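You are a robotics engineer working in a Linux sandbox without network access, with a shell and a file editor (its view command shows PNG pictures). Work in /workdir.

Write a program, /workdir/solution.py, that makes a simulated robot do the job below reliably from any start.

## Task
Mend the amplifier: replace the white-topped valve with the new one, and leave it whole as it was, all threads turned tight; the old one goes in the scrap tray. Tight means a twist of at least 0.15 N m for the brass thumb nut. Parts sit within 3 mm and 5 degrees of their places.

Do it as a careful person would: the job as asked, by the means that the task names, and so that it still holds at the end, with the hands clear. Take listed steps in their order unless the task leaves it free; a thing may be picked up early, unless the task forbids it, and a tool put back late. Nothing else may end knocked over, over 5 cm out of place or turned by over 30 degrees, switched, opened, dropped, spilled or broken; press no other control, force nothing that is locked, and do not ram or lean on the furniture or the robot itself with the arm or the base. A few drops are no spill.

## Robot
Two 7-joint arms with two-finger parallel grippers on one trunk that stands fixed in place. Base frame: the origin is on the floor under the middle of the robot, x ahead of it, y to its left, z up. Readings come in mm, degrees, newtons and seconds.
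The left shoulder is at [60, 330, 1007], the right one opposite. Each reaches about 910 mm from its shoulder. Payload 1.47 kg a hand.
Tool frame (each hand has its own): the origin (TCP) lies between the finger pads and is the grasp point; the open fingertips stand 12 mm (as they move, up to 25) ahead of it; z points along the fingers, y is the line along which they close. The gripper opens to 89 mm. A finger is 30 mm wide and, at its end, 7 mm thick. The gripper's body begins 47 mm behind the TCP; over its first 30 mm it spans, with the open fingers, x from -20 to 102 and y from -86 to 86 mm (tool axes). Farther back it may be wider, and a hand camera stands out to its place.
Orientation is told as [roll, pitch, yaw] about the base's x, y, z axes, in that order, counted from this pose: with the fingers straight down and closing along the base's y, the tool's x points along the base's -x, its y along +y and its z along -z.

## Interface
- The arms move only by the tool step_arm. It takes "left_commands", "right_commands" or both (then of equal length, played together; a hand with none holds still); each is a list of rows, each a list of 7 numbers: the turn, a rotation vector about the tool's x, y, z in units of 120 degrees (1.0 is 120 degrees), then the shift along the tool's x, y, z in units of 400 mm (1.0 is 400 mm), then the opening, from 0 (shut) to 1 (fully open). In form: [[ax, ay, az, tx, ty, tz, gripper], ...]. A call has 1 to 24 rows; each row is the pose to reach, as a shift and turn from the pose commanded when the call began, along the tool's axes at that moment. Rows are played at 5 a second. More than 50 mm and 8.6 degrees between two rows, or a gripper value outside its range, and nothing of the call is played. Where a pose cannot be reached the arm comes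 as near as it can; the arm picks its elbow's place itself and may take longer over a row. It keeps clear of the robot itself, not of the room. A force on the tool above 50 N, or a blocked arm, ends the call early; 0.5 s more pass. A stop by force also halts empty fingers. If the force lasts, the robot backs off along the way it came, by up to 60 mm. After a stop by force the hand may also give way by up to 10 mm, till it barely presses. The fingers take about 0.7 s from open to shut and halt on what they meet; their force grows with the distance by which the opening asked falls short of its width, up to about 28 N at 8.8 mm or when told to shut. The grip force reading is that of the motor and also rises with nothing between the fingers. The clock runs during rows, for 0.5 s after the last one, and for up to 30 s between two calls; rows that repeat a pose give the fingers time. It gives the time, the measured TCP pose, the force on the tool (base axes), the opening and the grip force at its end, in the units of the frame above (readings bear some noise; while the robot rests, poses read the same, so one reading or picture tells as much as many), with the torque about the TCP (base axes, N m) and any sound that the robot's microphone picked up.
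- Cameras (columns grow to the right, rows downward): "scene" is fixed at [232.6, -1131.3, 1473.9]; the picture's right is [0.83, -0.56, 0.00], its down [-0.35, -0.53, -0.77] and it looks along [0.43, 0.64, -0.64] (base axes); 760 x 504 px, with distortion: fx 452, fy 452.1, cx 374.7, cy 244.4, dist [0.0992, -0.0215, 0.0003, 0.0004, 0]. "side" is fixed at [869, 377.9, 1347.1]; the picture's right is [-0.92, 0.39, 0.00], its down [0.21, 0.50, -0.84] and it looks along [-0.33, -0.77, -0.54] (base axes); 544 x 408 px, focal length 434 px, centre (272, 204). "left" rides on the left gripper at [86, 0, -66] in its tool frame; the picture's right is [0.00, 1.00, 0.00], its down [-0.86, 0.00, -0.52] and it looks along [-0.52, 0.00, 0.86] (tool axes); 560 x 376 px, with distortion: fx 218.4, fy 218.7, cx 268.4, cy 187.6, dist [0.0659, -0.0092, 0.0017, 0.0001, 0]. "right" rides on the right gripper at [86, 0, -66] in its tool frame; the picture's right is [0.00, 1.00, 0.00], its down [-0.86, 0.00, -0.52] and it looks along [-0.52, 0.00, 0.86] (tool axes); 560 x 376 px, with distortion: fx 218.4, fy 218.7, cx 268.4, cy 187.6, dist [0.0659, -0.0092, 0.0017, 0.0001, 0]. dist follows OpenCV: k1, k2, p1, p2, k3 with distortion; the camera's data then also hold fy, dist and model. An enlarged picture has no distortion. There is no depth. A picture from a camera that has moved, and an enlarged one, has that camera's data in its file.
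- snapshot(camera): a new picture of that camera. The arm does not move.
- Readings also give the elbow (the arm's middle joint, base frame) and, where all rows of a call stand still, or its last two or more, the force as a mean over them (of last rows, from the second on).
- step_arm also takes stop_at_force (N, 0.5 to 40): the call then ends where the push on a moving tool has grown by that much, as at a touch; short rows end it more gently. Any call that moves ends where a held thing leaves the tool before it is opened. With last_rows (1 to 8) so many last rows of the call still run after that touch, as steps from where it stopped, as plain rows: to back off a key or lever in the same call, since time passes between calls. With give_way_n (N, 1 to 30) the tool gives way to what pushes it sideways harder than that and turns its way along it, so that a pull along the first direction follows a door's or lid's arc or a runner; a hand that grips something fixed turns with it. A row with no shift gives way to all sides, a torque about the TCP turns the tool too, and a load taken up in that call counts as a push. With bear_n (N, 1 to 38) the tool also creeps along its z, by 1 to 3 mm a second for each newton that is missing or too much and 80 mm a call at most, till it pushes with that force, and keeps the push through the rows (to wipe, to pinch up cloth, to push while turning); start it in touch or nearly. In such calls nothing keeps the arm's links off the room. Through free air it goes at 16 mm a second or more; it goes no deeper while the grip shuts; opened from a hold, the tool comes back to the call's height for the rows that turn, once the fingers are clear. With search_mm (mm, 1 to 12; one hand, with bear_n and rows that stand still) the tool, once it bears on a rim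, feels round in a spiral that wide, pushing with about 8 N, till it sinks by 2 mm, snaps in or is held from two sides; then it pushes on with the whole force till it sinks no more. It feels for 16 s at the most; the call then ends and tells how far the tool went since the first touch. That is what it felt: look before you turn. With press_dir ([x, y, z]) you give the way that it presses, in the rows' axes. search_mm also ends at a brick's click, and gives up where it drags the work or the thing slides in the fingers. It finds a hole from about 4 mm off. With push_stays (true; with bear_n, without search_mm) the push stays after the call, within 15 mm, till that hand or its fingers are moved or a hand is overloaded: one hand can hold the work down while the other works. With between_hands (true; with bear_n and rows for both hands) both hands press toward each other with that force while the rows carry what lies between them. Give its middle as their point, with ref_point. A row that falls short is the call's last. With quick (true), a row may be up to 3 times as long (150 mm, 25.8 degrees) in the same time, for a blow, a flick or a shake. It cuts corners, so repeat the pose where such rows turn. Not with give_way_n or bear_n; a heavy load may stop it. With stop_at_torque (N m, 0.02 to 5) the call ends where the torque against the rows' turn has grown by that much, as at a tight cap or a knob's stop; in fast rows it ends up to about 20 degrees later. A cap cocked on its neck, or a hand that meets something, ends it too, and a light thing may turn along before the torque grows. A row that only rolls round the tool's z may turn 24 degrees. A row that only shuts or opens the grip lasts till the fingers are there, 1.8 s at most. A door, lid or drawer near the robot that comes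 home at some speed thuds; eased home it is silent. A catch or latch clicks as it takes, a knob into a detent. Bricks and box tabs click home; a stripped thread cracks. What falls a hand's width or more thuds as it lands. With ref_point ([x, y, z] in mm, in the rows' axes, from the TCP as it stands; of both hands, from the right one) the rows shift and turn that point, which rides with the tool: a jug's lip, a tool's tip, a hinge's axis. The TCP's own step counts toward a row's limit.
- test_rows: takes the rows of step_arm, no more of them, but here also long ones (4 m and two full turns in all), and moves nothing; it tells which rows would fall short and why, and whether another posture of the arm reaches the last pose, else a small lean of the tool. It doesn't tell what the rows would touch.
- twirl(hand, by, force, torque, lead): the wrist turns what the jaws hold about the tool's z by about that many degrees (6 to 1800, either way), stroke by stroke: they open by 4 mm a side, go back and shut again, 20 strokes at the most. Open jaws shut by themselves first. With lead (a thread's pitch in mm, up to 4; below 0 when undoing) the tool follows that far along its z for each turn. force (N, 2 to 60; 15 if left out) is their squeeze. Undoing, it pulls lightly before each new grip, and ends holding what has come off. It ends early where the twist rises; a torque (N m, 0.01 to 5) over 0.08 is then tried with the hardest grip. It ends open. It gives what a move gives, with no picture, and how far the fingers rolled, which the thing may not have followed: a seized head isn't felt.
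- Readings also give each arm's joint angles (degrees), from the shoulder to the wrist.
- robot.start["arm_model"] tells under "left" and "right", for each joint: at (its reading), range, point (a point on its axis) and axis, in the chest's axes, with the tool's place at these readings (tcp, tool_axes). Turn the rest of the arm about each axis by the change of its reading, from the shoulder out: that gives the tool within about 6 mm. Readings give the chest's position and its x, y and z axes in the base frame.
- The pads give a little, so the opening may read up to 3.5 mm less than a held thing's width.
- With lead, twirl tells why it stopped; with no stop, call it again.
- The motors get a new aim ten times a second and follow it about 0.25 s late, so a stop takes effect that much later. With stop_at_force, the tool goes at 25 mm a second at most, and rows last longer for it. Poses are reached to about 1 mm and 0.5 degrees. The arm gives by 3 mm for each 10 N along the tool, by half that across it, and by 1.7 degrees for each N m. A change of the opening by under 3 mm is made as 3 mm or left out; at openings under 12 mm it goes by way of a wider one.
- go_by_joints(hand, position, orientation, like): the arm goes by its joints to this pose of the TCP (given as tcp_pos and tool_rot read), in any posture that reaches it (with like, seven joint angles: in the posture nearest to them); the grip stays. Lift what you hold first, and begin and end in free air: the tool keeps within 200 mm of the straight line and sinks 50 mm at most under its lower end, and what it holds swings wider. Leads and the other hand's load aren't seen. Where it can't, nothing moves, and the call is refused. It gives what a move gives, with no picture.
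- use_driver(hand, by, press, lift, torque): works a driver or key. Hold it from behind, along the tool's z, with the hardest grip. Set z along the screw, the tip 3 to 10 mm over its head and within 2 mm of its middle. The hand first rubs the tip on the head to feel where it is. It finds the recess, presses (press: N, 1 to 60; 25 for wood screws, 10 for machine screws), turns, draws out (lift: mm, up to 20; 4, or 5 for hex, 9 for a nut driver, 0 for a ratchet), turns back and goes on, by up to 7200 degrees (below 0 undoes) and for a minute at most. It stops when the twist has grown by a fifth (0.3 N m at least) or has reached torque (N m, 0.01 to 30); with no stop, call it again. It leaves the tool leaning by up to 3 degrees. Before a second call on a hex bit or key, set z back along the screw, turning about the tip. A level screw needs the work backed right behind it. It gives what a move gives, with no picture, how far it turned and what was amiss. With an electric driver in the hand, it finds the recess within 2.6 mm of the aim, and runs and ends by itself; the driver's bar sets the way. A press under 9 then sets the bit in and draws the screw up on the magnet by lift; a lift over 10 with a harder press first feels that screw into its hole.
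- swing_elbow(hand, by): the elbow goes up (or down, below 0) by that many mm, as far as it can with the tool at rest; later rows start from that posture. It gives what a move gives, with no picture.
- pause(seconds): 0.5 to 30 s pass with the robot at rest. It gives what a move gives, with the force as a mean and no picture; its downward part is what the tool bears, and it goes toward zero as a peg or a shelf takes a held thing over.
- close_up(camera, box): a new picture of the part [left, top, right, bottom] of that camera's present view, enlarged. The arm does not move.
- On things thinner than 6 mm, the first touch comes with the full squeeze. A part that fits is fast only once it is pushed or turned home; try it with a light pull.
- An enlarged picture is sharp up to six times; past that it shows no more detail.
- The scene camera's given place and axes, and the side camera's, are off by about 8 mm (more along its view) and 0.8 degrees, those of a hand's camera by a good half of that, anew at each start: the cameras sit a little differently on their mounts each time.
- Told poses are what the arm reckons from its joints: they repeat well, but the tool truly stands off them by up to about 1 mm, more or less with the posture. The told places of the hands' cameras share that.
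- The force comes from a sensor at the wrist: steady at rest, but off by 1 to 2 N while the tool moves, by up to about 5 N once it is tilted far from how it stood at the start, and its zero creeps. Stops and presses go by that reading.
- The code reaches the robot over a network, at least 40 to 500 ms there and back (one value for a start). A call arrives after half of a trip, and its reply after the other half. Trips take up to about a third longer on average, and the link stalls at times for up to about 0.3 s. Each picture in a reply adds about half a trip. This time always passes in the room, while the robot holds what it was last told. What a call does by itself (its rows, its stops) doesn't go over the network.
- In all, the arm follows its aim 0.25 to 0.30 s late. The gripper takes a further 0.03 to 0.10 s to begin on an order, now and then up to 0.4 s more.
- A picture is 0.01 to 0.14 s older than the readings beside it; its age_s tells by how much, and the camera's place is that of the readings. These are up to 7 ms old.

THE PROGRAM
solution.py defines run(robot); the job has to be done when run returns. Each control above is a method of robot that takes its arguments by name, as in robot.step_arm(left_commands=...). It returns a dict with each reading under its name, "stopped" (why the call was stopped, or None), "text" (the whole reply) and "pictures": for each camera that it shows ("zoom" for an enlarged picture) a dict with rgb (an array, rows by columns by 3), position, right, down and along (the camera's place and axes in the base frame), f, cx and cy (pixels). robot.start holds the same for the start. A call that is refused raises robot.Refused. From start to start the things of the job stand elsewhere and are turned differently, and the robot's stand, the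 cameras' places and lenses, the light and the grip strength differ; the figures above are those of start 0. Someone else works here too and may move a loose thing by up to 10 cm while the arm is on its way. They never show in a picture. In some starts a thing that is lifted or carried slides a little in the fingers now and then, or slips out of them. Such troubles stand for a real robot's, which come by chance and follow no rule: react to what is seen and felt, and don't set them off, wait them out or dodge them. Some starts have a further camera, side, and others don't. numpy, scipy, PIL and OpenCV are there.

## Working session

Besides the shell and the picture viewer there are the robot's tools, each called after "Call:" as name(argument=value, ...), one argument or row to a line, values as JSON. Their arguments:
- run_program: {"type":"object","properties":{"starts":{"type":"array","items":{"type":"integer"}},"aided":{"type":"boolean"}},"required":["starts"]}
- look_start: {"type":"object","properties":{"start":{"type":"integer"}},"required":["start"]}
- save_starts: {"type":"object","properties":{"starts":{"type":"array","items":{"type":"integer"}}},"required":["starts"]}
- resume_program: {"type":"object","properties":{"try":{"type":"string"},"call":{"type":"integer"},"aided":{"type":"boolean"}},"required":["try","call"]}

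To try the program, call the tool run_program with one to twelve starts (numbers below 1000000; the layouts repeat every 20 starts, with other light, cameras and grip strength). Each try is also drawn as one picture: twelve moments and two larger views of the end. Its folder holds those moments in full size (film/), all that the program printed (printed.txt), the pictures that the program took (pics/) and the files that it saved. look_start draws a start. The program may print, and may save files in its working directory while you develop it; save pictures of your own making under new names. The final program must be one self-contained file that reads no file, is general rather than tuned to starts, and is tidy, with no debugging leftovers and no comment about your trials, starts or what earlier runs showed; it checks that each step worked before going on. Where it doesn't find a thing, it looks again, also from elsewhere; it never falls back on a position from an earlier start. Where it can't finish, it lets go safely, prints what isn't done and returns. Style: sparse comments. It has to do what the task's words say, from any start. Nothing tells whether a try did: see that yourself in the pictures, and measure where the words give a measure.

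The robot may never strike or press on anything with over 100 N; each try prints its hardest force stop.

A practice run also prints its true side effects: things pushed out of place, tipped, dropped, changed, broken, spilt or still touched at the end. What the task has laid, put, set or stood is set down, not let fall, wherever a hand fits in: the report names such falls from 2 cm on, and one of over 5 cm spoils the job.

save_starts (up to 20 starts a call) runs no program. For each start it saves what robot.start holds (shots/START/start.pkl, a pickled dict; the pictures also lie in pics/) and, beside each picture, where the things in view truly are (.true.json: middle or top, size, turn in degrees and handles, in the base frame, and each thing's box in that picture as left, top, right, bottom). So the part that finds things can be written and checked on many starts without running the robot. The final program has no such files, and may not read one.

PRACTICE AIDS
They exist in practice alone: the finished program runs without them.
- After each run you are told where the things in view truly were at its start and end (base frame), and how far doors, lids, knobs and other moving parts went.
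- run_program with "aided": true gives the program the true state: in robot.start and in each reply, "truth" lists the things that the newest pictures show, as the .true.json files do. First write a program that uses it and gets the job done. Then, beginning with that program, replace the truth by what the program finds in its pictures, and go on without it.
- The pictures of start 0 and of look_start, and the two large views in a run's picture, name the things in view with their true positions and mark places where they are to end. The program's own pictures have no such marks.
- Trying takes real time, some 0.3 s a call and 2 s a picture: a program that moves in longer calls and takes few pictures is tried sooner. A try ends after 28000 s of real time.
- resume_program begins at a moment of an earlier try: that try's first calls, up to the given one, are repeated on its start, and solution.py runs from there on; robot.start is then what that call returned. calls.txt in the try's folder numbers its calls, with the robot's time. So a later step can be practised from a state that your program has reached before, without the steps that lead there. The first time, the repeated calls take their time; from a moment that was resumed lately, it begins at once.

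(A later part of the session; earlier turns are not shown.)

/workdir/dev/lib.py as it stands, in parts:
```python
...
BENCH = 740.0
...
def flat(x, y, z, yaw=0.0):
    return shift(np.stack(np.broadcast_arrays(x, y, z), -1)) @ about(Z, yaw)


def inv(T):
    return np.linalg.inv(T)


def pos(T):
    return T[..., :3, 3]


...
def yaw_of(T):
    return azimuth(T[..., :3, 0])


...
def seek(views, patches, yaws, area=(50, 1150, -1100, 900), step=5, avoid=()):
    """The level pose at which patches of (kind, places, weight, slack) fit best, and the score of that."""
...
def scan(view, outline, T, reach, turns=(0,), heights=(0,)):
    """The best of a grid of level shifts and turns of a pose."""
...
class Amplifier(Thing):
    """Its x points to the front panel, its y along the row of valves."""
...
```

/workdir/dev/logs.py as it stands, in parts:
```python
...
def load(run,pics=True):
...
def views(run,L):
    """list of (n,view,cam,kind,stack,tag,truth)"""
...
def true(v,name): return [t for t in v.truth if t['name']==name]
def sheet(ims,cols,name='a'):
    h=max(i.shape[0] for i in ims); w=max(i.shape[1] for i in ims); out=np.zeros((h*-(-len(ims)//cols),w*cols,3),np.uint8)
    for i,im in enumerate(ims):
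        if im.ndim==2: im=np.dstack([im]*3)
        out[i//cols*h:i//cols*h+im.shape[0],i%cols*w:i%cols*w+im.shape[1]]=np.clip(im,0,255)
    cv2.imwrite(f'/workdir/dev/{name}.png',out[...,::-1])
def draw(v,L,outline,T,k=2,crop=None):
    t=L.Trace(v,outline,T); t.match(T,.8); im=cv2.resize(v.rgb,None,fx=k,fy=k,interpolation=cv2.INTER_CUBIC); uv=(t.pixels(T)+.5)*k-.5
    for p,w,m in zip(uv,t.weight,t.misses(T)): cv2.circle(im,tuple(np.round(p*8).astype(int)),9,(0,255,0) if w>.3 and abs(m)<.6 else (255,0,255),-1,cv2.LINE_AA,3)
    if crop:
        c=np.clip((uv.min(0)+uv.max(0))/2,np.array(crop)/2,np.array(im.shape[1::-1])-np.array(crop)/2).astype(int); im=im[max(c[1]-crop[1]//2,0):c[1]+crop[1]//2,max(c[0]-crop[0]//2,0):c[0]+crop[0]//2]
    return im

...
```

Call:
run_program(
  starts=[0,1,2,5,9,10,14,15],
  aided=true,
)

```text
start 0: the program ran to its end; ended at 134 s after 101 calls; force stops 0; side effects: none; picture: runs/011_start0/film.png
truly, at the start (base frame, mm): valve power amplifier middle [706.0, -376.0, 821.0], turned -99.0 degrees; retaining bar middle [666.0, -370.0, 884.0], turned -99.0 degrees; valve middle [672.0, -334.0, 840.0], turned -99.0 degrees; valve middle [516.0, -828.0, 755.0], turned -2.0 degrees; brass thumb nut middle [678.0, -289.0, 897.0], turned -99.0 degrees; brass thumb nut middle [654.0, -451.0, 897.0], turned -99.0 degrees; white-topped valve middle [661.0, -405.0, 840.0], turned -99.0 degrees; poweramp scrap top [627.0, -109.0, 744.0], turned -113.0 degrees; scrap tray middle [627.0, -109.0, 755.0], turned -113.0 degrees; power amplifier level knob middle [604.0, -433.0, 771.0], turned to 100.0 degrees (shut 0.0, open 270.0); power amplifier presence knob middle [597.0, -478.0, 771.0], turned to 100.0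 degrees (shut 0.0, open 270.0)
truly, at the end (base frame, mm): valve power amplifier middle [706.0, -376.0, 821.0], turned -99.0 degrees; retaining bar middle [666.0, -370.0, 884.0], turned -99.0 degrees; valve middle [672.0, -334.0, 840.0], turned -99.0 degrees; valve middle [516.0, -828.0, 755.0], turned -2.0 degrees; brass thumb nut middle [678.0, -289.0, 897.0], turned -99.0 degrees; brass thumb nut middle [654.0, -451.0, 897.0], turned -109.0 degrees; white-topped valve middle [661.0, -405.0, 840.0], turned -99.0 degrees; poweramp scrap top [627.0, -109.0, 744.0], turned -113.0 degrees; power amplifier level knob middle [604.0, -433.0, 771.0], turned to 100.0 degrees (shut 0.0, open 270.0); power amplifier presence knob middle [597.0, -478.0, 771.0], turned to 100.0 degrees (shut 0.0, open 270.0); amplifier leaflet middle [971.0, -591.0, 873.0], turned -96.0 degrees; scrap tray middle [627.0, -109.0, 755.0], turned -113.0 degrees; valve holder middle [637.0, -804.0, 752.0], turned -96.0 degrees
truly, parts that move: power amplifier level knob turns from 0 (shut) to 270 (open) degrees: 100 at the start, 100 to 100 on the way, 100 at the end; power amplifier presence knob turns from 0 (shut) to 270 (open) degrees: 100 at the start, 100 to 100 on the way, 100 at the end

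start 1: the program ran to its end; ended at 128 s after 99 calls; force stops 0; side effects: none; picture: runs/011_start1/film.png
truly, at the start (base frame, mm): valve power amplifier middle [405.0, -480.0, 821.0], turned -141.0 degrees; retaining bar middle [380.0, -448.0, 884.0], turned -141.0 degrees; valve middle [408.0, -426.0, 840.0], turned -141.0 degrees; valve middle [191.0, -714.0, 755.0], turned -137.0 degrees; brass thumb nut middle [444.0, -397.0, 897.0], turned -141.0 degrees; brass thumb nut middle [316.0, -500.0, 897.0], turned -141.0 degrees; white-topped valve middle [352.0, -471.0, 840.0], turned -141.0 degrees; poweramp scrap top [659.0, -165.0, 744.0], turned -133.0 degrees; power amplifier level knob middle [291.0, -453.0, 771.0], turned to 100.0 degrees (shut 0.0, open 270.0); power amplifier presence knob middle [256.0, -482.0, 771.0], turned to 100.0 degrees (shut 0.0, open 270.0); valve holder middle [250.0, -646.0, 752.0], turned -135.0 degrees; amplifier leaflet middle [636.0, -668.0, 873.0], turned -151.0 degrees
truly, at the end (base frame, mm): valve power amplifier middle [405.0, -479.0, 821.0], turned -141.0 degrees; retaining bar middle [380.0, -448.0, 884.0], turned -141.0 degrees; valve middle [408.0, -426.0, 840.0], turned -141.0 degrees; valve middle [191.0, -714.0, 755.0], turned -137.0 degrees; brass thumb nut middle [444.0, -397.0, 897.0], turned -141.0 degrees; brass thumb nut middle [316.0, -500.0, 897.0], turned -152.0 degrees; white-topped valve middle [352.0, -471.0, 840.0], turned -141.0 degrees; poweramp scrap top [659.0, -165.0, 744.0], turned -133.0 degrees; power amplifier level knob middle [291.0, -453.0, 771.0], turned to 100.0 degrees (shut 0.0, open 270.0); power amplifier presence knob middle [256.0,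 -482.0, 771.0], turned to 100.0 degrees (shut 0.0, open 270.0); valve holder middle [250.0, -646.0, 752.0], turned -135.0 degrees; amplifier leaflet middle [636.0, -668.0, 873.0], turned -151.0 degrees; green mini plug middle [256.0, -867.0, 754.0], turned -135.0 degrees; green mini plug middle [231.0, -892.0, 754.0], turned -135.0 degrees
truly, parts that move: power amplifier level knob turns from 0 (shut) to 270 (open) degrees: 100 at the start, 100 to 100 on the way, 100 at the end; power amplifier presence knob turns from 0 (shut) to 270 (open) degrees: 100 at the start, 100 to 100 on the way, 100 at the end

start 2: the program ran to its end; ended at 138 s after 100 calls; force stops 0; side effects: none; picture: runs/011_start2/film.png
truly, at the start (base frame, mm): valve power amplifier middle [694.0, -275.0, 821.0], turned -82.0 degrees; retaining bar middle [654.0, -281.0, 884.0], turned -82.0 degrees; valve middle [649.0, -245.0, 840.0], turned -82.0 degrees; valve middle [663.0, -617.0, 761.0], turned 49.0 degrees; brass thumb nut middle [643.0, -199.0, 897.0], turned -82.0 degrees; brass thumb nut middle [665.0, -362.0, 897.0], turned -82.0 degrees; white-topped valve middle [659.0, -316.0, 840.0], turned -82.0 degrees; poweramp scrap top [631.0, 64.0, 744.0], turned -76.0 degrees; power amplifier presence knob middle [618.0, -404.0, 771.0], turned to 100.0 degrees (shut 0.0, open 270.0); power amplifier level knob middle [612.0, -359.0, 771.0], turned to 100.0 degrees (shut 0.0, open 270.0); scrap tray middle [631.0, 64.0, 755.0], turned -76.0 degrees; valve holder middle [626.0, -593.0, 752.0], turned -99.0 degrees
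truly, at the end (base frame, mm): valve power amplifier middle [694.0, -275.0, 821.0], turned -82.0 degrees; retaining bar middle [654.0, -281.0, 884.0], turned -82.0 degrees; valve middle [649.0, -245.0, 840.0], turned -82.0 degrees; valve middle [663.0, -617.0, 761.0], turned 49.0 degrees; brass thumb nut middle [643.0, -199.0, 897.0], turned -82.0 degrees; brass thumb nut middle [665.0, -362.0, 897.0], turned -92.0 degrees; white-topped valve middle [659.0, -316.0, 840.0], turned -82.0 degrees; poweramp scrap top [631.0, 64.0, 744.0], turned -76.0 degrees; power amplifier level knob middle [612.0, -359.0, 771.0], turned to 100.0 degrees (shut 0.0, open 270.0); power amplifier presence knob middle [618.0, -404.0, 771.0], turned to 100.0 degrees (shut 0.0, open 270.0); valve holder middle [626.0, -593.0, 752.0], turned -99.0 degrees; amplifier leaflet middle [970.0, -380.0, 873.0], turned -99.0 degrees; green mini plug middle [794.0, -732.0, 754.0], turned -90.0 degrees
truly, parts that move: power amplifier presence knob turns from 0 (shut) to 270 (open) degrees: 100 at the start, 100 to 100 on the way, 100 at the end; power amplifier level knob turns from 0 (shut) to 270 (open) degrees: 100 at the start, 100 to 100 on the way, 100 at the end

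start 5: the program ran to its end; ended at 121 s after 102 calls; force stops 0; side effects: none; picture: runs/011_start5/film.png
truly, at the start (base frame, mm): valve power amplifier middle [667.0, -226.0, 821.0], turned -111.0 degrees; retaining bar middle [630.0, -211.0, 884.0], turned -111.0 degrees; valve middle [643.0, -178.0, 840.0], turned -111.0 degrees; valve middle [755.0, -505.0, 755.0], turned 176.0 degrees; brass thumb nut middle [659.0, -135.0, 897.0], turned -111.0 degrees; brass thumb nut middle [600.0, -288.0, 897.0], turned -111.0 degrees; white-topped valve middle [617.0, -245.0, 840.0], turned -111.0 degrees; poweramp scrap top [619.0, 146.0, 744.0], turned -99.0 degrees
truly, at the end (base frame, mm): valve power amplifier middle [667.0, -226.0, 821.0], turned -111.0 degrees; retaining bar middle [630.0, -211.0, 884.0], turned -111.0 degrees; valve middle [643.0, -178.0, 840.0], turned -111.0 degrees; valve middle [755.0, -505.0, 755.0], turned 176.0 degrees; brass thumb nut middle [659.0, -135.0, 897.0], turned -111.0 degrees; brass thumb nut middle [600.0, -288.0, 897.0], turned -118.0 degrees; white-topped valve middle [617.0, -245.0, 840.0], turned -111.0 degrees; poweramp scrap top [619.0, 146.0, 744.0], turned -99.0 degrees; power amplifier level knob middle [555.0, -260.0, 771.0], turned to 100.0 degrees (shut 0.0, open 270.0); power amplifier presence knob middle [539.0, -302.0, 771.0], turned to 100.0 degrees (shut 0.0, open 270.0); valve holder middle [642.0, -470.0, 752.0], turned -81.0 degrees; amplifier leaflet middle [959.0, -296.0, 873.0], turned -89.0 degrees; green mini plug middle [794.0, -632.0, 754.0], turned -90.0 degrees
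truly, parts that move: power amplifier level knob turns from 0 (shut) to 270 (open) degrees: 100 at the start, 100 to 100 on the way, 100 at the end; power amplifier presence knob turns from 0 (shut) to 270 (open) degrees: 100 at the start, 100 to 100 on the way, 100 at the end

start 9: the program ran to its end; ended at 126 s after 101 calls; force stops 0; side effects: none; picture: runs/011_start9/film.png
truly, at the start (base frame, mm): valve power amplifier middle [579.0, -430.0, 821.0], turned -115.0 degrees; retaining bar middle [543.0, -413.0, 884.0], turned -115.0 degrees; valve middle [558.0, -381.0, 840.0], turned -115.0 degrees; valve middle [458.0, -657.0, 755.0], turned 140.0 degrees; brass thumb nut middle [578.0, -339.0, 897.0], turned -115.0 degrees; brass thumb nut middle [508.0, -487.0, 897.0], turned -115.0 degrees; white-topped valve middle [528.0, -446.0, 840.0], turned -115.0 degrees; poweramp scrap top [893.0, -92.0, 744.0], turned -124.0 degrees; yellow mini plug middle [322.0, -871.0, 754.0], turned -135.0 degrees; yellow mini plug middle [348.0, -846.0, 754.0], turned -135.0 degrees; red mini plug middle [298.0, -895.0, 754.0], turned -135.0 degrees; green mini plug middle [372.0, -822.0, 754.0], turned -135.0 degrees; red mini plug middle [273.0, -921.0, 754.0], turned -135.0 degrees; green mini plug middle [397.0, -796.0, 754.0], turned -135.0 degrees; valve holder middle [362.0, -575.0, 752.0], turned -107.0 degrees; purple mini plug middle [249.0, -945.0, 754.0], turned -135.0 degrees
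truly, at the end (base frame, mm): valve power amplifier middle [579.0, -430.0, 821.0], turned -115.0 degrees; retaining bar middle [543.0, -413.0, 884.0], turned -115.0 degrees; valve middle [558.0, -381.0, 840.0], turned -115.0 degrees; valve middle [458.0, -657.0, 755.0], turned 140.0 degrees; brass thumb nut middle [578.0, -339.0, 897.0], turned -115.0 degrees; brass thumb nut middle [508.0, -487.0, 897.0], turned -141.0 degrees; white-topped valve middle [528.0, -446.0, 840.0], turned -115.0 degrees; poweramp scrap top [893.0, -92.0, 744.0], turned -124.0 degrees; power amplifier level knob middle [465.0, -456.0, 771.0], turned to 100.0 degrees (shut 0.0, open 270.0); power amplifier presence knob middle [446.0, -497.0, 771.0], turned to 100.0 degrees (shut 0.0, open 270.0); valve holder middle [362.0, -575.0, 752.0], turned -107.0 degrees; amplifier leaflet middle [801.0, -641.0, 873.0], turned -147.0 degrees; green mini plug middle [397.0, -796.0, 754.0], turned -135.0 degrees; green mini plug middle [372.0, -822.0, 754.0], turned -135.0 degrees; yellow mini plug middle [348.0, -846.0, 754.0], turned -135.0 degrees; green synth cable middle [463.0, -888.0, 751.0]
truly, parts that move: power amplifier level knob turns from 0 (shut) to 270 (open) degrees: 100 at the start, 100 to 100 on the way, 100 at the end; power amplifier presence knob turns from 0 (shut) to 270 (open) degrees: 100 at the start, 100 to 100 on the way, 100 at the end

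start 10: the program ran to its end; ended at 111 s after 101 calls; force stops 0; side effects: none; picture: runs/011_start10/film.png
truly, at the start (base frame, mm): valve power amplifier middle [732.0, -383.0, 821.0], turned -75.0 degrees; retaining bar middle [694.0, -394.0, 884.0], turned -75.0 degrees; valve middle [684.0, -359.0, 840.0], turned -75.0 degrees; valve middle [647.0, -677.0, 761.0], turned 128.0 degrees; brass thumb nut middle [672.0, -315.0, 897.0], turned -75.0 degrees; brass thumb nut middle [715.0, -473.0, 897.0], turned -75.0 degrees; white-topped valve middle [703.0, -428.0, 840.0], turned -75.0 degrees; poweramp scrap top [647.0, 64.0, 744.0], turned -81.0 degrees; scrap tray middle [647.0, 64.0, 755.0], turned -81.0 degrees
truly, at the end (base frame, mm): valve power amplifier middle [732.0, -383.0, 821.0], turned -75.0 degrees; retaining bar middle [694.0, -394.0, 884.0], turned -75.0 degrees; valve middle [684.0, -359.0, 840.0], turned -75.0 degrees; valve middle [647.0, -677.0, 761.0], turned 128.0 degrees; brass thumb nut middle [672.0, -315.0, 897.0], turned -75.0 degrees; brass thumb nut middle [715.0, -473.0, 897.0], turned -98.0 degrees; white-topped valve middle [703.0, -428.0, 840.0], turned -75.0 degrees; poweramp scrap top [647.0, 64.0, 744.0], turned -81.0 degrees; power amplifier level knob middle [662.0, -477.0, 771.0], turned to 100.0 degrees (shut 0.0, open 270.0); power amplifier presence knob middle [674.0, -520.0, 771.0], turned to 100.0 degrees (shut 0.0, open 270.0); valve holder middle [692.0, -664.0, 752.0], turned -85.0 degrees; amplifier leaflet middle [1015.0, -402.0, 873.0], turned -84.0 degrees; green mini plug middle [844.0, -782.0, 754.0], turned -90.0 degrees; green mini plug middle [844.0, -818.0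, 754.0], turned -90.0 degrees; yellow mini plug middle [844.0, -852.0, 754.0], turned -90.0 degrees
truly, parts that move: power amplifier level knob turns from 0 (shut) to 270 (open) degrees: 100 at the start, 100 to 100 on the way, 100 at the end; power amplifier presence knob turns from 0 (shut) to 270 (open) degrees: 100 at the start, 100 to 100 on the way, 100 at the end

start 14: the program crashed; ended at 20 s after 8 calls; force stops 0; side effects: none; picture: runs/011_start14/film.png
truly, at the start (base frame, mm): valve power amplifier middle [664.0, 334.0, 821.0], turned -44.0 degrees; retaining bar middle [637.0, 305.0, 884.0], turned -44.0 degrees; valve middle [611.0, 330.0, 840.0], turned -44.0 degrees; valve middle [690.0, 33.0, 755.0], turned 41.0 degrees; brass thumb nut middle [578.0, 362.0, 897.0], turned -44.0 degrees; brass thumb nut middle [696.0, 248.0, 897.0], turned -44.0 degrees; white-topped valve middle [663.0, 280.0, 840.0], turned -44.0 degrees; poweramp scrap top [292.0, 564.0, 744.0], turned -41.0 degrees; scrap tray middle [292.0, 564.0, 755.0], turned -41.0 degrees
truly, at the end (base frame, mm): valve power amplifier middle [664.0, 334.0, 821.0], turned -44.0 degrees; retaining bar middle [637.0, 305.0, 884.0], turned -44.0 degrees; valve middle [611.0, 330.0, 840.0], turned -44.0 degrees; valve middle [690.0, 33.0, 755.0], turned 41.0 degrees; brass thumb nut middle [578.0, 362.0, 897.0], turned -44.0 degrees; brass thumb nut middle [696.0, 248.0, 897.0], turned -44.0 degrees; white-topped valve middle [663.0, 280.0, 840.0], turned -44.0 degrees; poweramp scrap top [292.0, 564.0, 744.0], turned -41.0 degrees; power amplifier level knob middle [652.0, 218.0, 771.0], turned to 100.0 degrees (shut 0.0, open 270.0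); power amplifier presence knob middle [685.0, 187.0, 771.0], turned to 100.0 degrees (shut 0.0, open 270.0); valve holder middle [781.0, 119.0, 752.0], turned -42.0 degrees; amplifier leaflet middle [857.0, 442.0, 873.0], turned -45.0 degrees
truly, parts that move: power amplifier level knob turns from 0 (shut) to 270 (open) degrees: 100 at the start, 100 to 100 on the way, 100 at the end; power amplifier presence knob turns from 0 (shut) to 270 (open) degrees: 100 at the start, 100 to 100 on the way, 100 at the end
Traceback (most recent call last):
  File "solution.py", line 765, in run
    calibrate(h, amp, views)
    ~~~~~~~~~^^^^^^^^^^^^^^^
  File "solution.py", line 733, in calibrate
    hand.travel(T[(hand.rate(T, JAWS, hand.obstacles(hand)) + lean / 15).argmin()])
    ~~~~~~~~~~~^^^^^^^^^^^^^^^^^^^^^^^^^^^^^^^^^^^^^^^^^^^^^^^^^^^^^^^^^^^^^^^^^^^^
  File "solution.py", line 657, in travel
    self.detour(goal, prisms)
    ~~~~~~~~~~~^^^^^^^^^^^^^^
  File "solution.py", line 674, in detour
    raise Setback(f"there is no free way for the {self.name} hand")
<run_path>.Setback: there is no free way for the right hand

start 15: the program ran to its end; ended at 150 s after 100 calls; force stops 0; side effects: none; picture: runs/011_start15/film.png
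truly, at the start (base frame, mm): valve power amplifier middle [693.0, -189.0, 821.0], turned -58.0 degrees; retaining bar middle [659.0, -210.0, 884.0], turned -58.0 degrees; valve middle [640.0, -179.0, 840.0], turned -58.0 degrees; valve middle [644.0, -405.0, 755.0], turned -93.0 degrees; brass thumb nut middle [616.0, -140.0, 897.0], turned -58.0 degrees; brass thumb nut middle [702.0, -280.0, 897.0], turned -58.0 degrees; white-topped valve middle [677.0, -240.0, 840.0], turned -58.0 degrees; poweramp scrap top [654.0, 204.0, 744.0], turned -118.0 degrees
truly, at the end (base frame, mm): valve power amplifier middle [693.0, -189.0, 821.0], turned -58.0 degrees; retaining bar middle [659.0, -210.0, 884.0], turned -58.0 degrees; valve middle [640.0, -179.0, 840.0], turned -58.0 degrees; valve middle [644.0, -405.0, 755.0], turned -93.0 degrees; brass thumb nut middle [616.0, -140.0, 897.0], turned -58.0 degrees; brass thumb nut middle [702.0, -280.0, 897.0], turned -76.0 degrees; white-topped valve middle [677.0, -240.0, 840.0], turned -58.0 degrees; poweramp scrap top [654.0, 204.0, 744.0], turned -118.0 degrees; power amplifier level knob middle [652.0, -298.0, 771.0], turned to 100.0 degrees (shut 0.0, open 270.0); power amplifier presence knob middle [675.0, -337.0, 771.0], turned to 100.0 degrees (shut 0.0, open 270.0); amplifier leaflet middle [968.0, -253.0, 873.0], turned -87.0 degrees; valve holder middle [626.0, -526.0, 752.0], turned -75.0 degrees; green mini plug middle [794.0, -632.0, 754.0], turned -90.0 degrees; green mini plug middle [794.0, -668.0, 754.0], turned -90.0 degrees
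truly, parts that move: power amplifier level knob turns from 0 (shut) to 270 (open) degrees: 100 at the start, 100 to 100 on the way, 100 at the end; power amplifier presence knob turns from 0 (shut) to 270 (open) degrees: 100 at the start, 100 to 100 on the way, 100 at the end
```

```bash
cd /workdir && grep -h '^#' runs/011*/trace.txt | cut -c1-170; python - <<'E'
import sys; sys.path.insert(0,'dev')
from logs import *
for s in (0,1,2,5,9,10,15):
    r=[(o['right_tool_rot'][2],o['right_wrist_torque'][2],o['right_contact_force'],o['text']) for n,name,k,o,st,tag in load(f'011_start{s}',0) if tag=='nut' and name=='step_arm']
    print(s,' '.join('%d'%round(100*x[1]) for x in r[4:]), [l for x in r for l in x[3].split('\n') if 'heard' in l])
    print('   maxF',np.abs([x[2] for x in r[4:]]).max(0))
E
grep -h 'set_jaws' runs/011_start0/trace.txt | cut -c1-200 | tail -5
```

```text
# cal [ 0.8  -3.38 -4.21  0.06  0.1   0.04  1.94 -4.97  0.05] [np.float64(0.39), np.float64(0.75), np.float64(0.72), np.float64(0.64)] [ 706.2  -375.51  740.  ] 261.44312
# nut [-0.63  0.38  0.  ] 0.9663766741752624
# touch [ 0.39 -0.34 24.6 ]
# cal [ 2.79 -1.84  5.52 -0.17  0.16  0.02 -3.18 -1.96  0.05] [np.float64(0.7), np.float64(0.91), np.float64(0.61), np.float64(0.66)] [ 405.77 -479.55  740.  ] 218.968099
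# nut [0.04 0.37 0.  ] 0.9658324142297109
# touch [ 0.01 -0.45 25.1 ]
# cal [ 3.7   4.61 -6.75 -0.32  0.21 -0.02 -4.81  0.85  0.14] [np.float64(0.54), np.float64(0.71), np.float64(0.88), np.float64(0.72)] [ 732.01 -382.78  740.  ] -74.61335
# nut [0.32 0.58 0.  ] 0.998326426744461
# touch [-0.62  0.18 23.8 ]
# cal [-3.82 -4.12 -5.    0.14 -0.5  -0.17  7.09 -5.52 -0.14] [np.float64(0.61), np.float64(0.71), np.float64(0.77), np.float64(0.7)] [ 692.99 -188.89  740.  ] -58.620242
# nut [0.24 0.63 0.  ] 0.9504758765300115
# touch [-0.08  0.19 24.6 ]
# cal [-1.41  3.15  5.35 -0.36 -0.11  0.01 -1.41  7.02 -0.05] [np.float64(0.17), np.float64(0.78), np.float64(0.83), np.float64(0.7)] [ 693.59 -274.11  740.  ] -81.970867
# nut [-0.4  0.4  0. ] 0.9662862896919251
# touch [-0.04 -0.6  24.  ]
# cal [ 1.68  2.44 -0.35 -0.18  0.11 -0.01 -7.42  1.17 -0.81] [np.float64(0.16), np.float64(0.01), np.float64(0.28), np.float64(0.04)] [ 663.08 -224.02  740.  ] 245.61577
# nut [-0.03  0.24  0.  ] 0.2
# touch [ 2.64 -0.84 35.8 ]
# cal [ 0.33 -2.11 -7.53  0.    0.25  0.12  3.25 -5.06 -0.03] [np.float64(0.71), np.float64(0.86), np.float64(0.71), np.float64(0.62)] [ 578.96 -430.1   740.  ] 244.47821
# nut [ 0.18 -0.07  0.  ] 0.9666666666666667
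# touch [ 0.48  0.03 24.7 ]
0 -1 0 -1 0 -2 -3 -2 -2 -1 -3 -3 -2 -1 -1 -2 -2 -3 -2 -1 -1 1 2 2 1 1 3 2 1 2 1 1 2 0 3 0 0 1 3 1 1 2 1 2 5 7 6 14 16 16 30 40 31 26 18 10 0 0 -4 -6 -8 -4 -3 -6 -5 0 1 []
   maxF [5.2 2.  5.8]
1 -1 0 0 2 -3 -3 -1 -2 -2 -2 -2 -3 -2 -3 -1 -2 -2 -1 0 2 1 2 2 -3 2 2 1 2 2 2 2 1 1 2 1 2 2 2 2 2 2 5 6 8 17 21 13 23 17 15 2 23 36 26 -1 11 -14 -5 -7 -8 -6 -6 -12 -1 -1 []
   maxF [5.6 4.5 4.9]
2 0 0 -1 -1 2 0 1 0 -3 1 2 -3 0 0 0 -3 0 -1 -4 -2 2 2 2 3 2 3 2 1 0 0 0 2 2 2 2 -1 2 2 1 2 2 2 4 4 7 12 12 28 38 28 20 20 15 3 -4 -1 -2 -6 -6 -5 -5 -16 -9 -8 0 0 []
   maxF [2.2 1.8 5.9]
5 -1 2 3 4 -1 -1 1 1 -3 -2 -4 -5 -5 -6 -6 -7 -3 -6 -1 -4 -3 0 1 1 1 4 2 5 6 6 3 5 6 4 4 2 3 3 1 4 4 3 7 6 1 6 7 -1 7 8 10 10 10 9 1 0 0 7 -4 -5 -2 -7 -6 0 0 -1 []
   maxF [16.5  4.9 33.3]
9 -1 1 -1 0 -4 -3 -2 -3 -2 -3 2 0 -2 -3 -2 -1 -2 -2 -1 2 3 3 1 2 2 2 2 1 1 0 2 2 0 -1 1 0 2 2 0 2 0 3 2 6 10 10 1 16 21 31 39 24 21 17 0 -6 -7 -12 -6 4 -11 -25 -31 1 0 []
   maxF [4.2 3.3 2.7]
10 0 -1 0 0 0 -3 -1 -2 -2 -2 -2 -2 -2 -1 -2 -3 -2 -2 0 -2 2 2 2 1 1 -2 1 2 1 2 2 2 2 1 2 3 2 1 3 1 2 3 4 5 6 12 13 6 13 18 26 38 31 25 9 0 1 -9 -7 1 -12 -18 -28 -24 1 1 []
   maxF [4.4 3.6 0.8]
15 1 1 -1 -2 -2 -3 -4 -3 -2 -4 -2 -3 -3 -3 -3 -1 -2 -2 2 3 1 3 2 2 1 2 1 3 1 1 2 2 1 2 2 2 1 3 2 2 5 3 7 8 12 4 3 14 29 29 33 19 0 3 -11 -19 -29 -21 -20 -24 -12 0 -1 []
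   maxF [5.1 3.  4.5]
33 57 step_ r set_jaws<_run_code<_run_module_as_main [654.3 -450.1 956.9] [0.2 0.1 68.6] F [0.0 0.3 0.0] T [-0.05 -0.01 0.01] o 33.5  
40 66 step_ r set_jaws<_run_code<_run_module_as_main [654.1 -450.0 917.3] [0.1 -0.3 68.6] F [-2.6 2.0 1.3] T [-0.17 0.05 -0.02] o 23.2  
91 122 step_ r set_jaws<_run_code<_run_module_as_main [654.6 -450.6 915.0] [0.1 0.0 10.8] F [0.0 0.5 0.5] T [-0.08 -0.02 0.0] o 33.5  
92 124 step_ r set_jaws<_run_code<_run_module_as_main [654.6 -450.6 915.5] [0.0 -0.1 10.8] F [-0.3 0.6 2.3] T [-0.1 0.0 0.0] o 24.0  
100 132 step_ r set_jaws<_run_code<_run_module_as_main [654.7 -450.2 915.4] [0.1 0.0 31.8] F [-0.3 0.2 -0.3] T [-0.02 -0.04 0.0] o 33.5  
```

```bash
cd /workdir && python - <<'E'
import sys; sys.path.insert(0,'dev')
from logs import *; import lib as L
ims=[]
for s in (0,1,2,5,9,10,15):
    V=[v for v in views(f'011_start{s}',L) if v.kind=='zoom']
    for v in V:
        if v.tag=='valve' or (v.tag=='holder' and s in(0,2,9)): ims.append(cv2.resize(v.rgb,(480,322),interpolation=cv2.INTER_AREA))
sheet(ims,4)
E
```

```text
(no output)
```

View /workdir/dev/a.png

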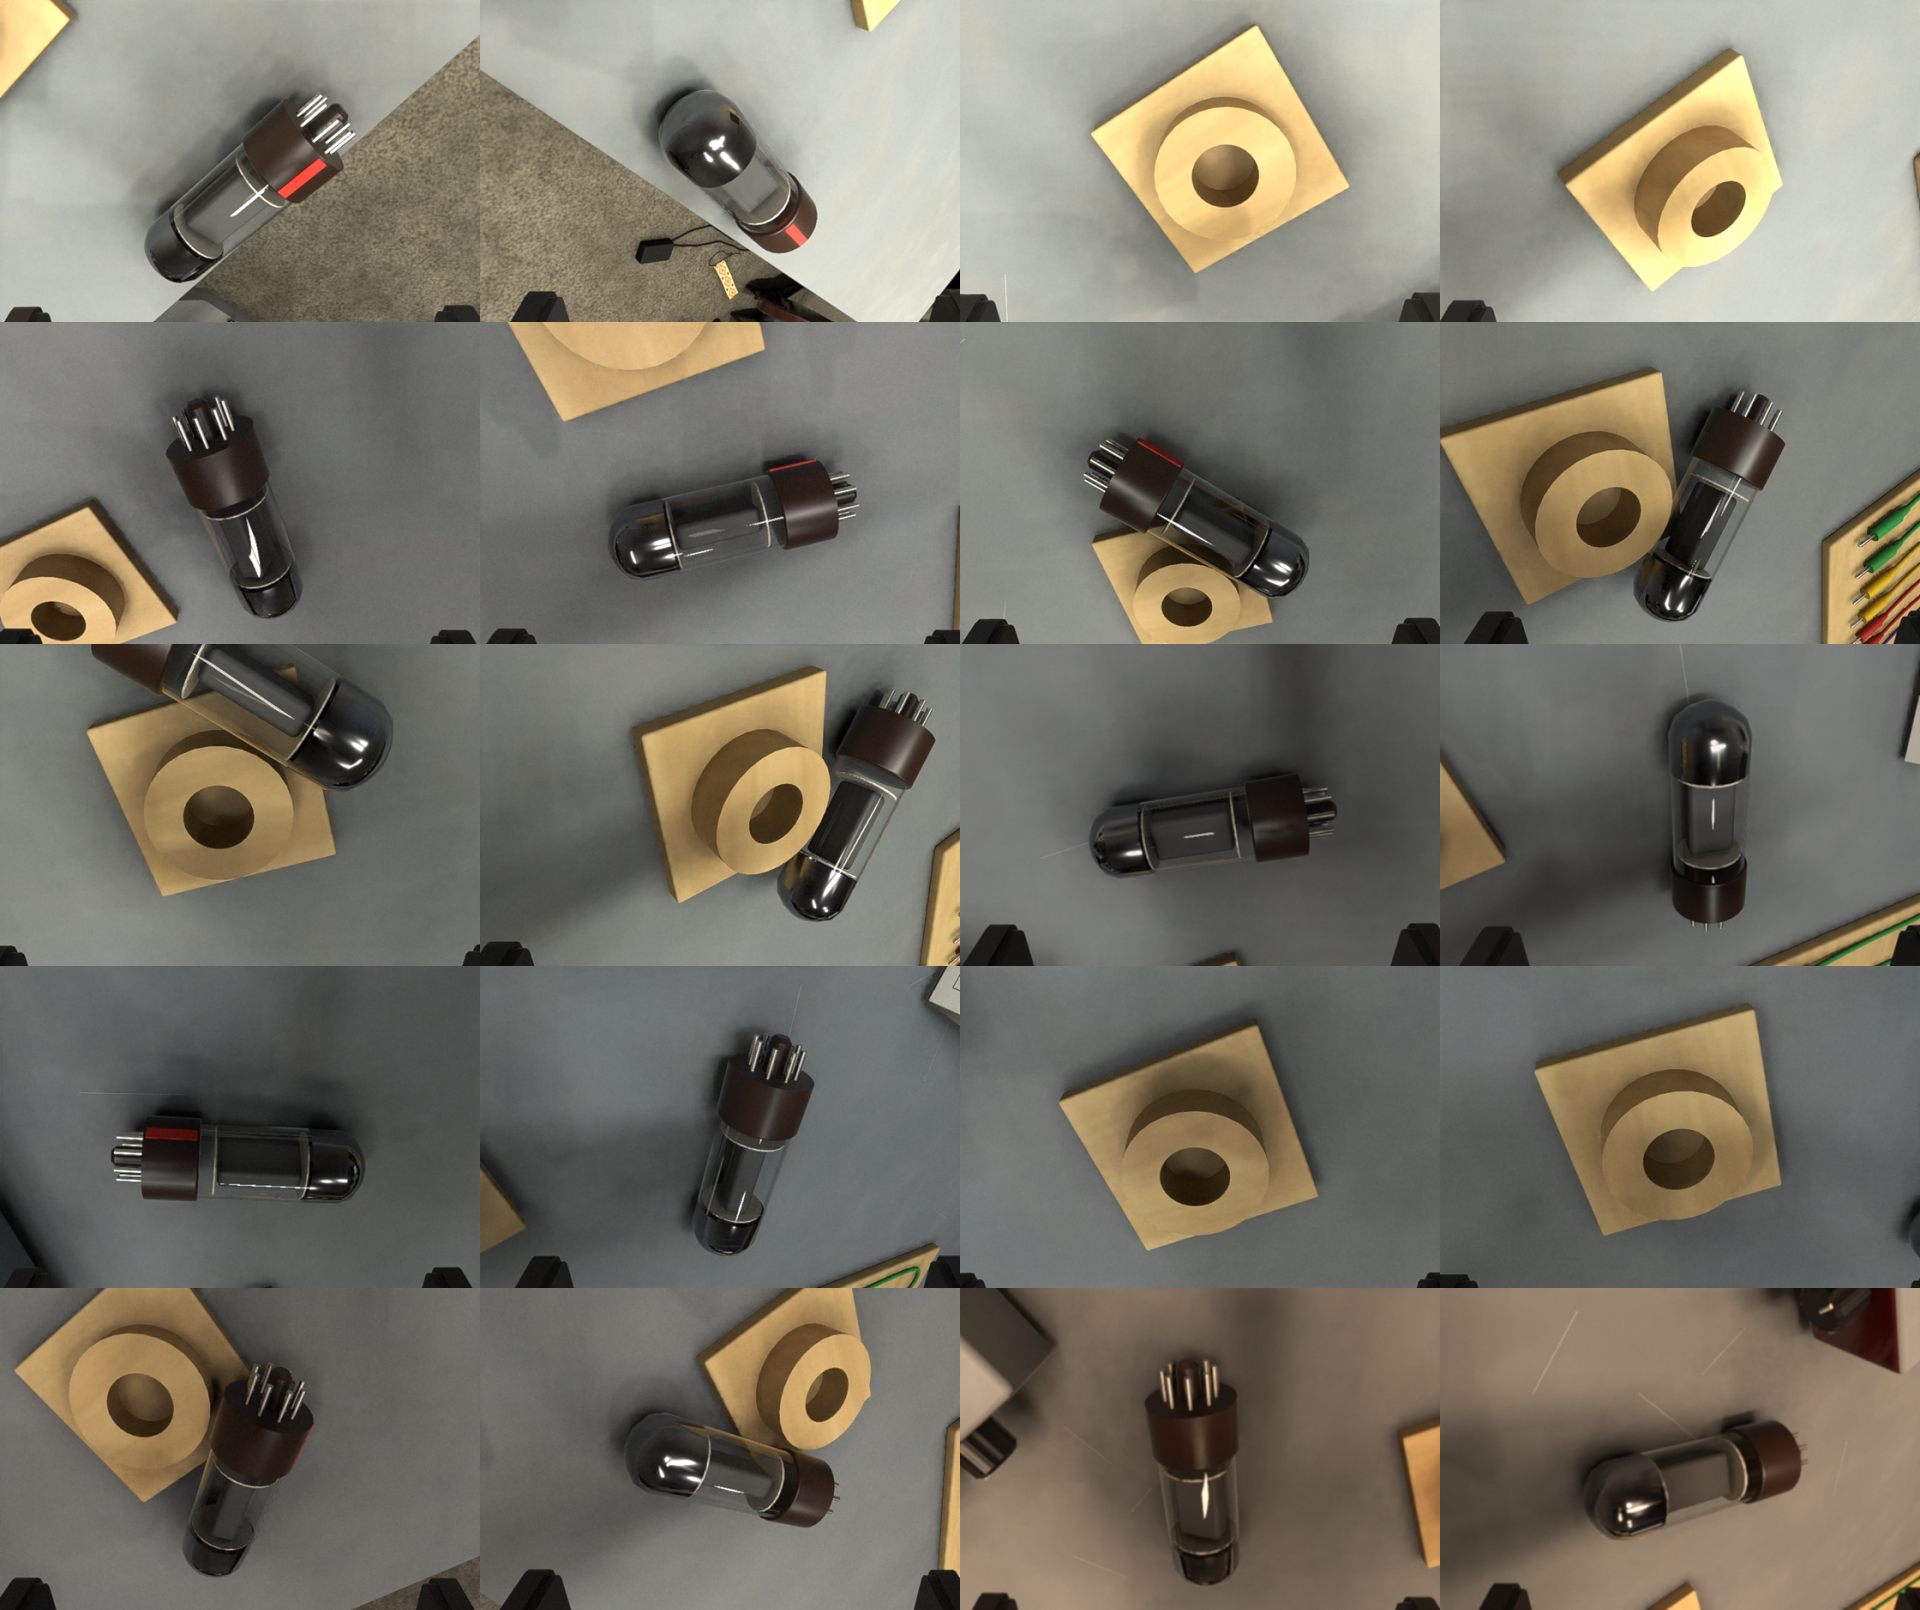

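```bash
cd /workdir && python - <<'E'
import sys; sys.path.insert(0,'dev')
from logs import *
for s in (0,2,9,15):
    R=[o for n,name,k,o,st,tag in load(f'011_start{s}',0) if tag=='nut' and name=='step_arm']
    def ny(o):
        t=[t for t in o.get('truth',[]) if t['name']=='brass thumb nut' and np.linalg.norm(np.array(t['centre'][:2])-o['right_tcp_pos'][:2])<20]
        return t[0]['yaw'] if t else np.nan
    y0=R[3]['right_tool_rot'][2]; n0=ny(R[3])
    w=lambda a:(a+180)%360-180
    print(s,' '.join('%d/%d/%d/%.1f'%(w(o['right_tool_rot'][2]-y0),w(ny(o)-n0),round(100*o['right_wrist_torque'][2]),o['right_opening']) for o in R[5:12]+R[43:]))
E
```

```text
0 0/0/0/33.5 0/0/-1/33.5 0/0/0/33.5 0/0/-2/23.2 10/11/-3/23.2 20/21/-2/23.2 30/31/-2/23.2 26/31/1/22.8 20/25/2/22.8 14/19/1/22.8 8/13/2/22.8 2/7/5/22.8 -3/1/7/22.8 -9/-5/6/22.8 -15/-11/14/22.8 -21/-17/16/22.8 -27/-22/16/22.8 -33/-26/30/22.8 -39/-30/40/23.2 -45/-30/31/23.6 -51/-31/26/24.0 -57/-31/18/24.0 -57/-31/10/24.0 -57/-31/0/33.5 -57/-31/0/24.0 -55/-28/-4/24.0 -51/-25/-6/24.0 -48/-22/-8/24.0 -46/-19/-4/24.0 -42/-16/-3/24.0 -40/-13/-6/24.0 -36/-10/-5/24.0 -36/-10/0/33.5 -36/-10/1/33.5
2 0/0/0/33.6 0/0/-1/33.6 0/0/-1/33.6 0/0/2/23.2 10/10/0/23.2 19/19/1/23.2 30/29/0/23.2 25/25/2/22.8 20/19/2/22.8 14/13/2/22.8 8/7/4/22.8 2/1/4/22.8 -3/-5/7/22.8 -10/-11/12/22.8 -15/-17/12/22.8 -21/-23/28/22.8 -27/-28/38/23.2 -33/-30/28/23.6 -39/-31/20/23.6 -45/-31/20/24.0 -51/-31/15/23.6 -57/-31/3/23.2 -57/-31/-4/23.2 -57/-31/-1/34.0 -58/-31/-2/23.2 -55/-28/-6/23.2 -52/-25/-6/23.2 -49/-22/-5/23.2 -46/-19/-5/23.2 -43/-16/-16/23.2 -40/-13/-9/23.2 -37/-10/-8/23.2 -37/-10/0/34.0 -37/-10/0/34.0
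9 0/0/1/34.5 0/0/-1/34.5 0/0/0/24.1 9/10/-4/24.1 19/20/-3/24.1 29/30/-2/24.1 39/40/-3/24.1 20/20/2/24.1 13/14/0/24.1 7/9/3/24.1 2/3/2/24.1 -4/-3/6/24.1 -10/-9/10/23.5 -15/-13/10/23.5 -22/-13/1/23.2 -27/-15/16/22.9 -33/-19/21/22.9 -39/-24/31/22.9 -45/-28/39/23.2 -51/-28/24/23.5 -57/-28/21/24.1 -57/-29/17/24.1 -57/-29/0/33.6 -58/-29/-6/24.1 -55/-29/-7/23.5 -52/-28/-12/23.5 -49/-28/-6/23.5 -46/-28/4/23.2 -43/-28/-11/22.9 -40/-28/-25/22.9 -37/-26/-31/22.9 -37/-26/1/33.9 -37/-26/0/33.9
15 0/0/1/33.6 0/0/-1/24.0 9/9/-2/24.0 20/20/-2/24.0 29/29/-3/24.0 39/39/-4/24.0 50/50/-3/24.0 14/14/2/24.0 8/8/5/24.0 2/2/3/24.0 -3/-4/7/24.0 -9/-10/8/24.0 -15/-15/12/24.0 -21/-15/4/23.7 -27/-15/3/23.0 -33/-17/14/22.7 -39/-22/29/22.7 -45/-26/29/22.7 -51/-30/33/23.0 -51/-30/19/23.0 -52/-31/0/33.9 -52/-31/3/23.0 -49/-30/-11/22.7 -46/-30/-19/22.7 -43/-30/-29/22.7 -40/-27/-21/23.0 -37/-24/-20/23.0 -34/-21/-24/23.0 -31/-18/-12/23.0 -31/-18/0/33.9 -31/-18/-1/33.9
```

```bash
cd /workdir
cat > dev/t_cal.py <<'E'
import sys,time; sys.path.insert(0,'dev')
from logs import *; import lib as L; from lib import *
np.set_printoptions(precision=1,suppress=True,linewidth=170)
ims=[]
for run in ['011_start%d'%s for s in (0,2,5,14)]:
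    V=[v for v in views(run,L) if v.tag=='cal' and v.kind!='zoom']
    t=true(V[0],'valve power amplifier')[0]; A=flat(*t['centre'][:2],BENCH,t['yaw']-90); amp=Amplifier('a')
    for v in V[:1]:
        x,y,_=pos(A)
        T,s=seek([v],amp.patches,yaw_of(A)+np.arange(-12,13,2),(x-200,x+200,y-200,y+200),3); D=inv(A)@T
        T2=scan(v,amp.outline,T,14,(-4,-2,0,2,4),(-6,0,6)); D2=inv(A)@T2
        print(run,pos(D),yaw_of(D),s,pos(D2),yaw_of(D2))
        ims.append(draw(v,L,amp.outline,T2,1.5))
sheet(ims,2)
E
python dev/t_cal.py
```

```text
011_start0 [-17.5   8.4   0. ] 6.0000000000000195 0.71714413 [-3.  -3.5  0. ] 2.00000000000002
011_start2 [20.1 -0.8  0. ] -1.9999999999999782 0.7553263 [6.4 2.7 0. ] 2.1372628312983462e-14
011_start5 [ 0.7 12.1  0. ] -12.000000000000025 0.6024381 [4.6 1.9 6. ] -8.000000000000023
011_start14 [ 2.7 -8.5  0. ] 2.0000000000000138 0.6247478 [-3.8  0.4  6. ] 1.3945507073098303e-14
```

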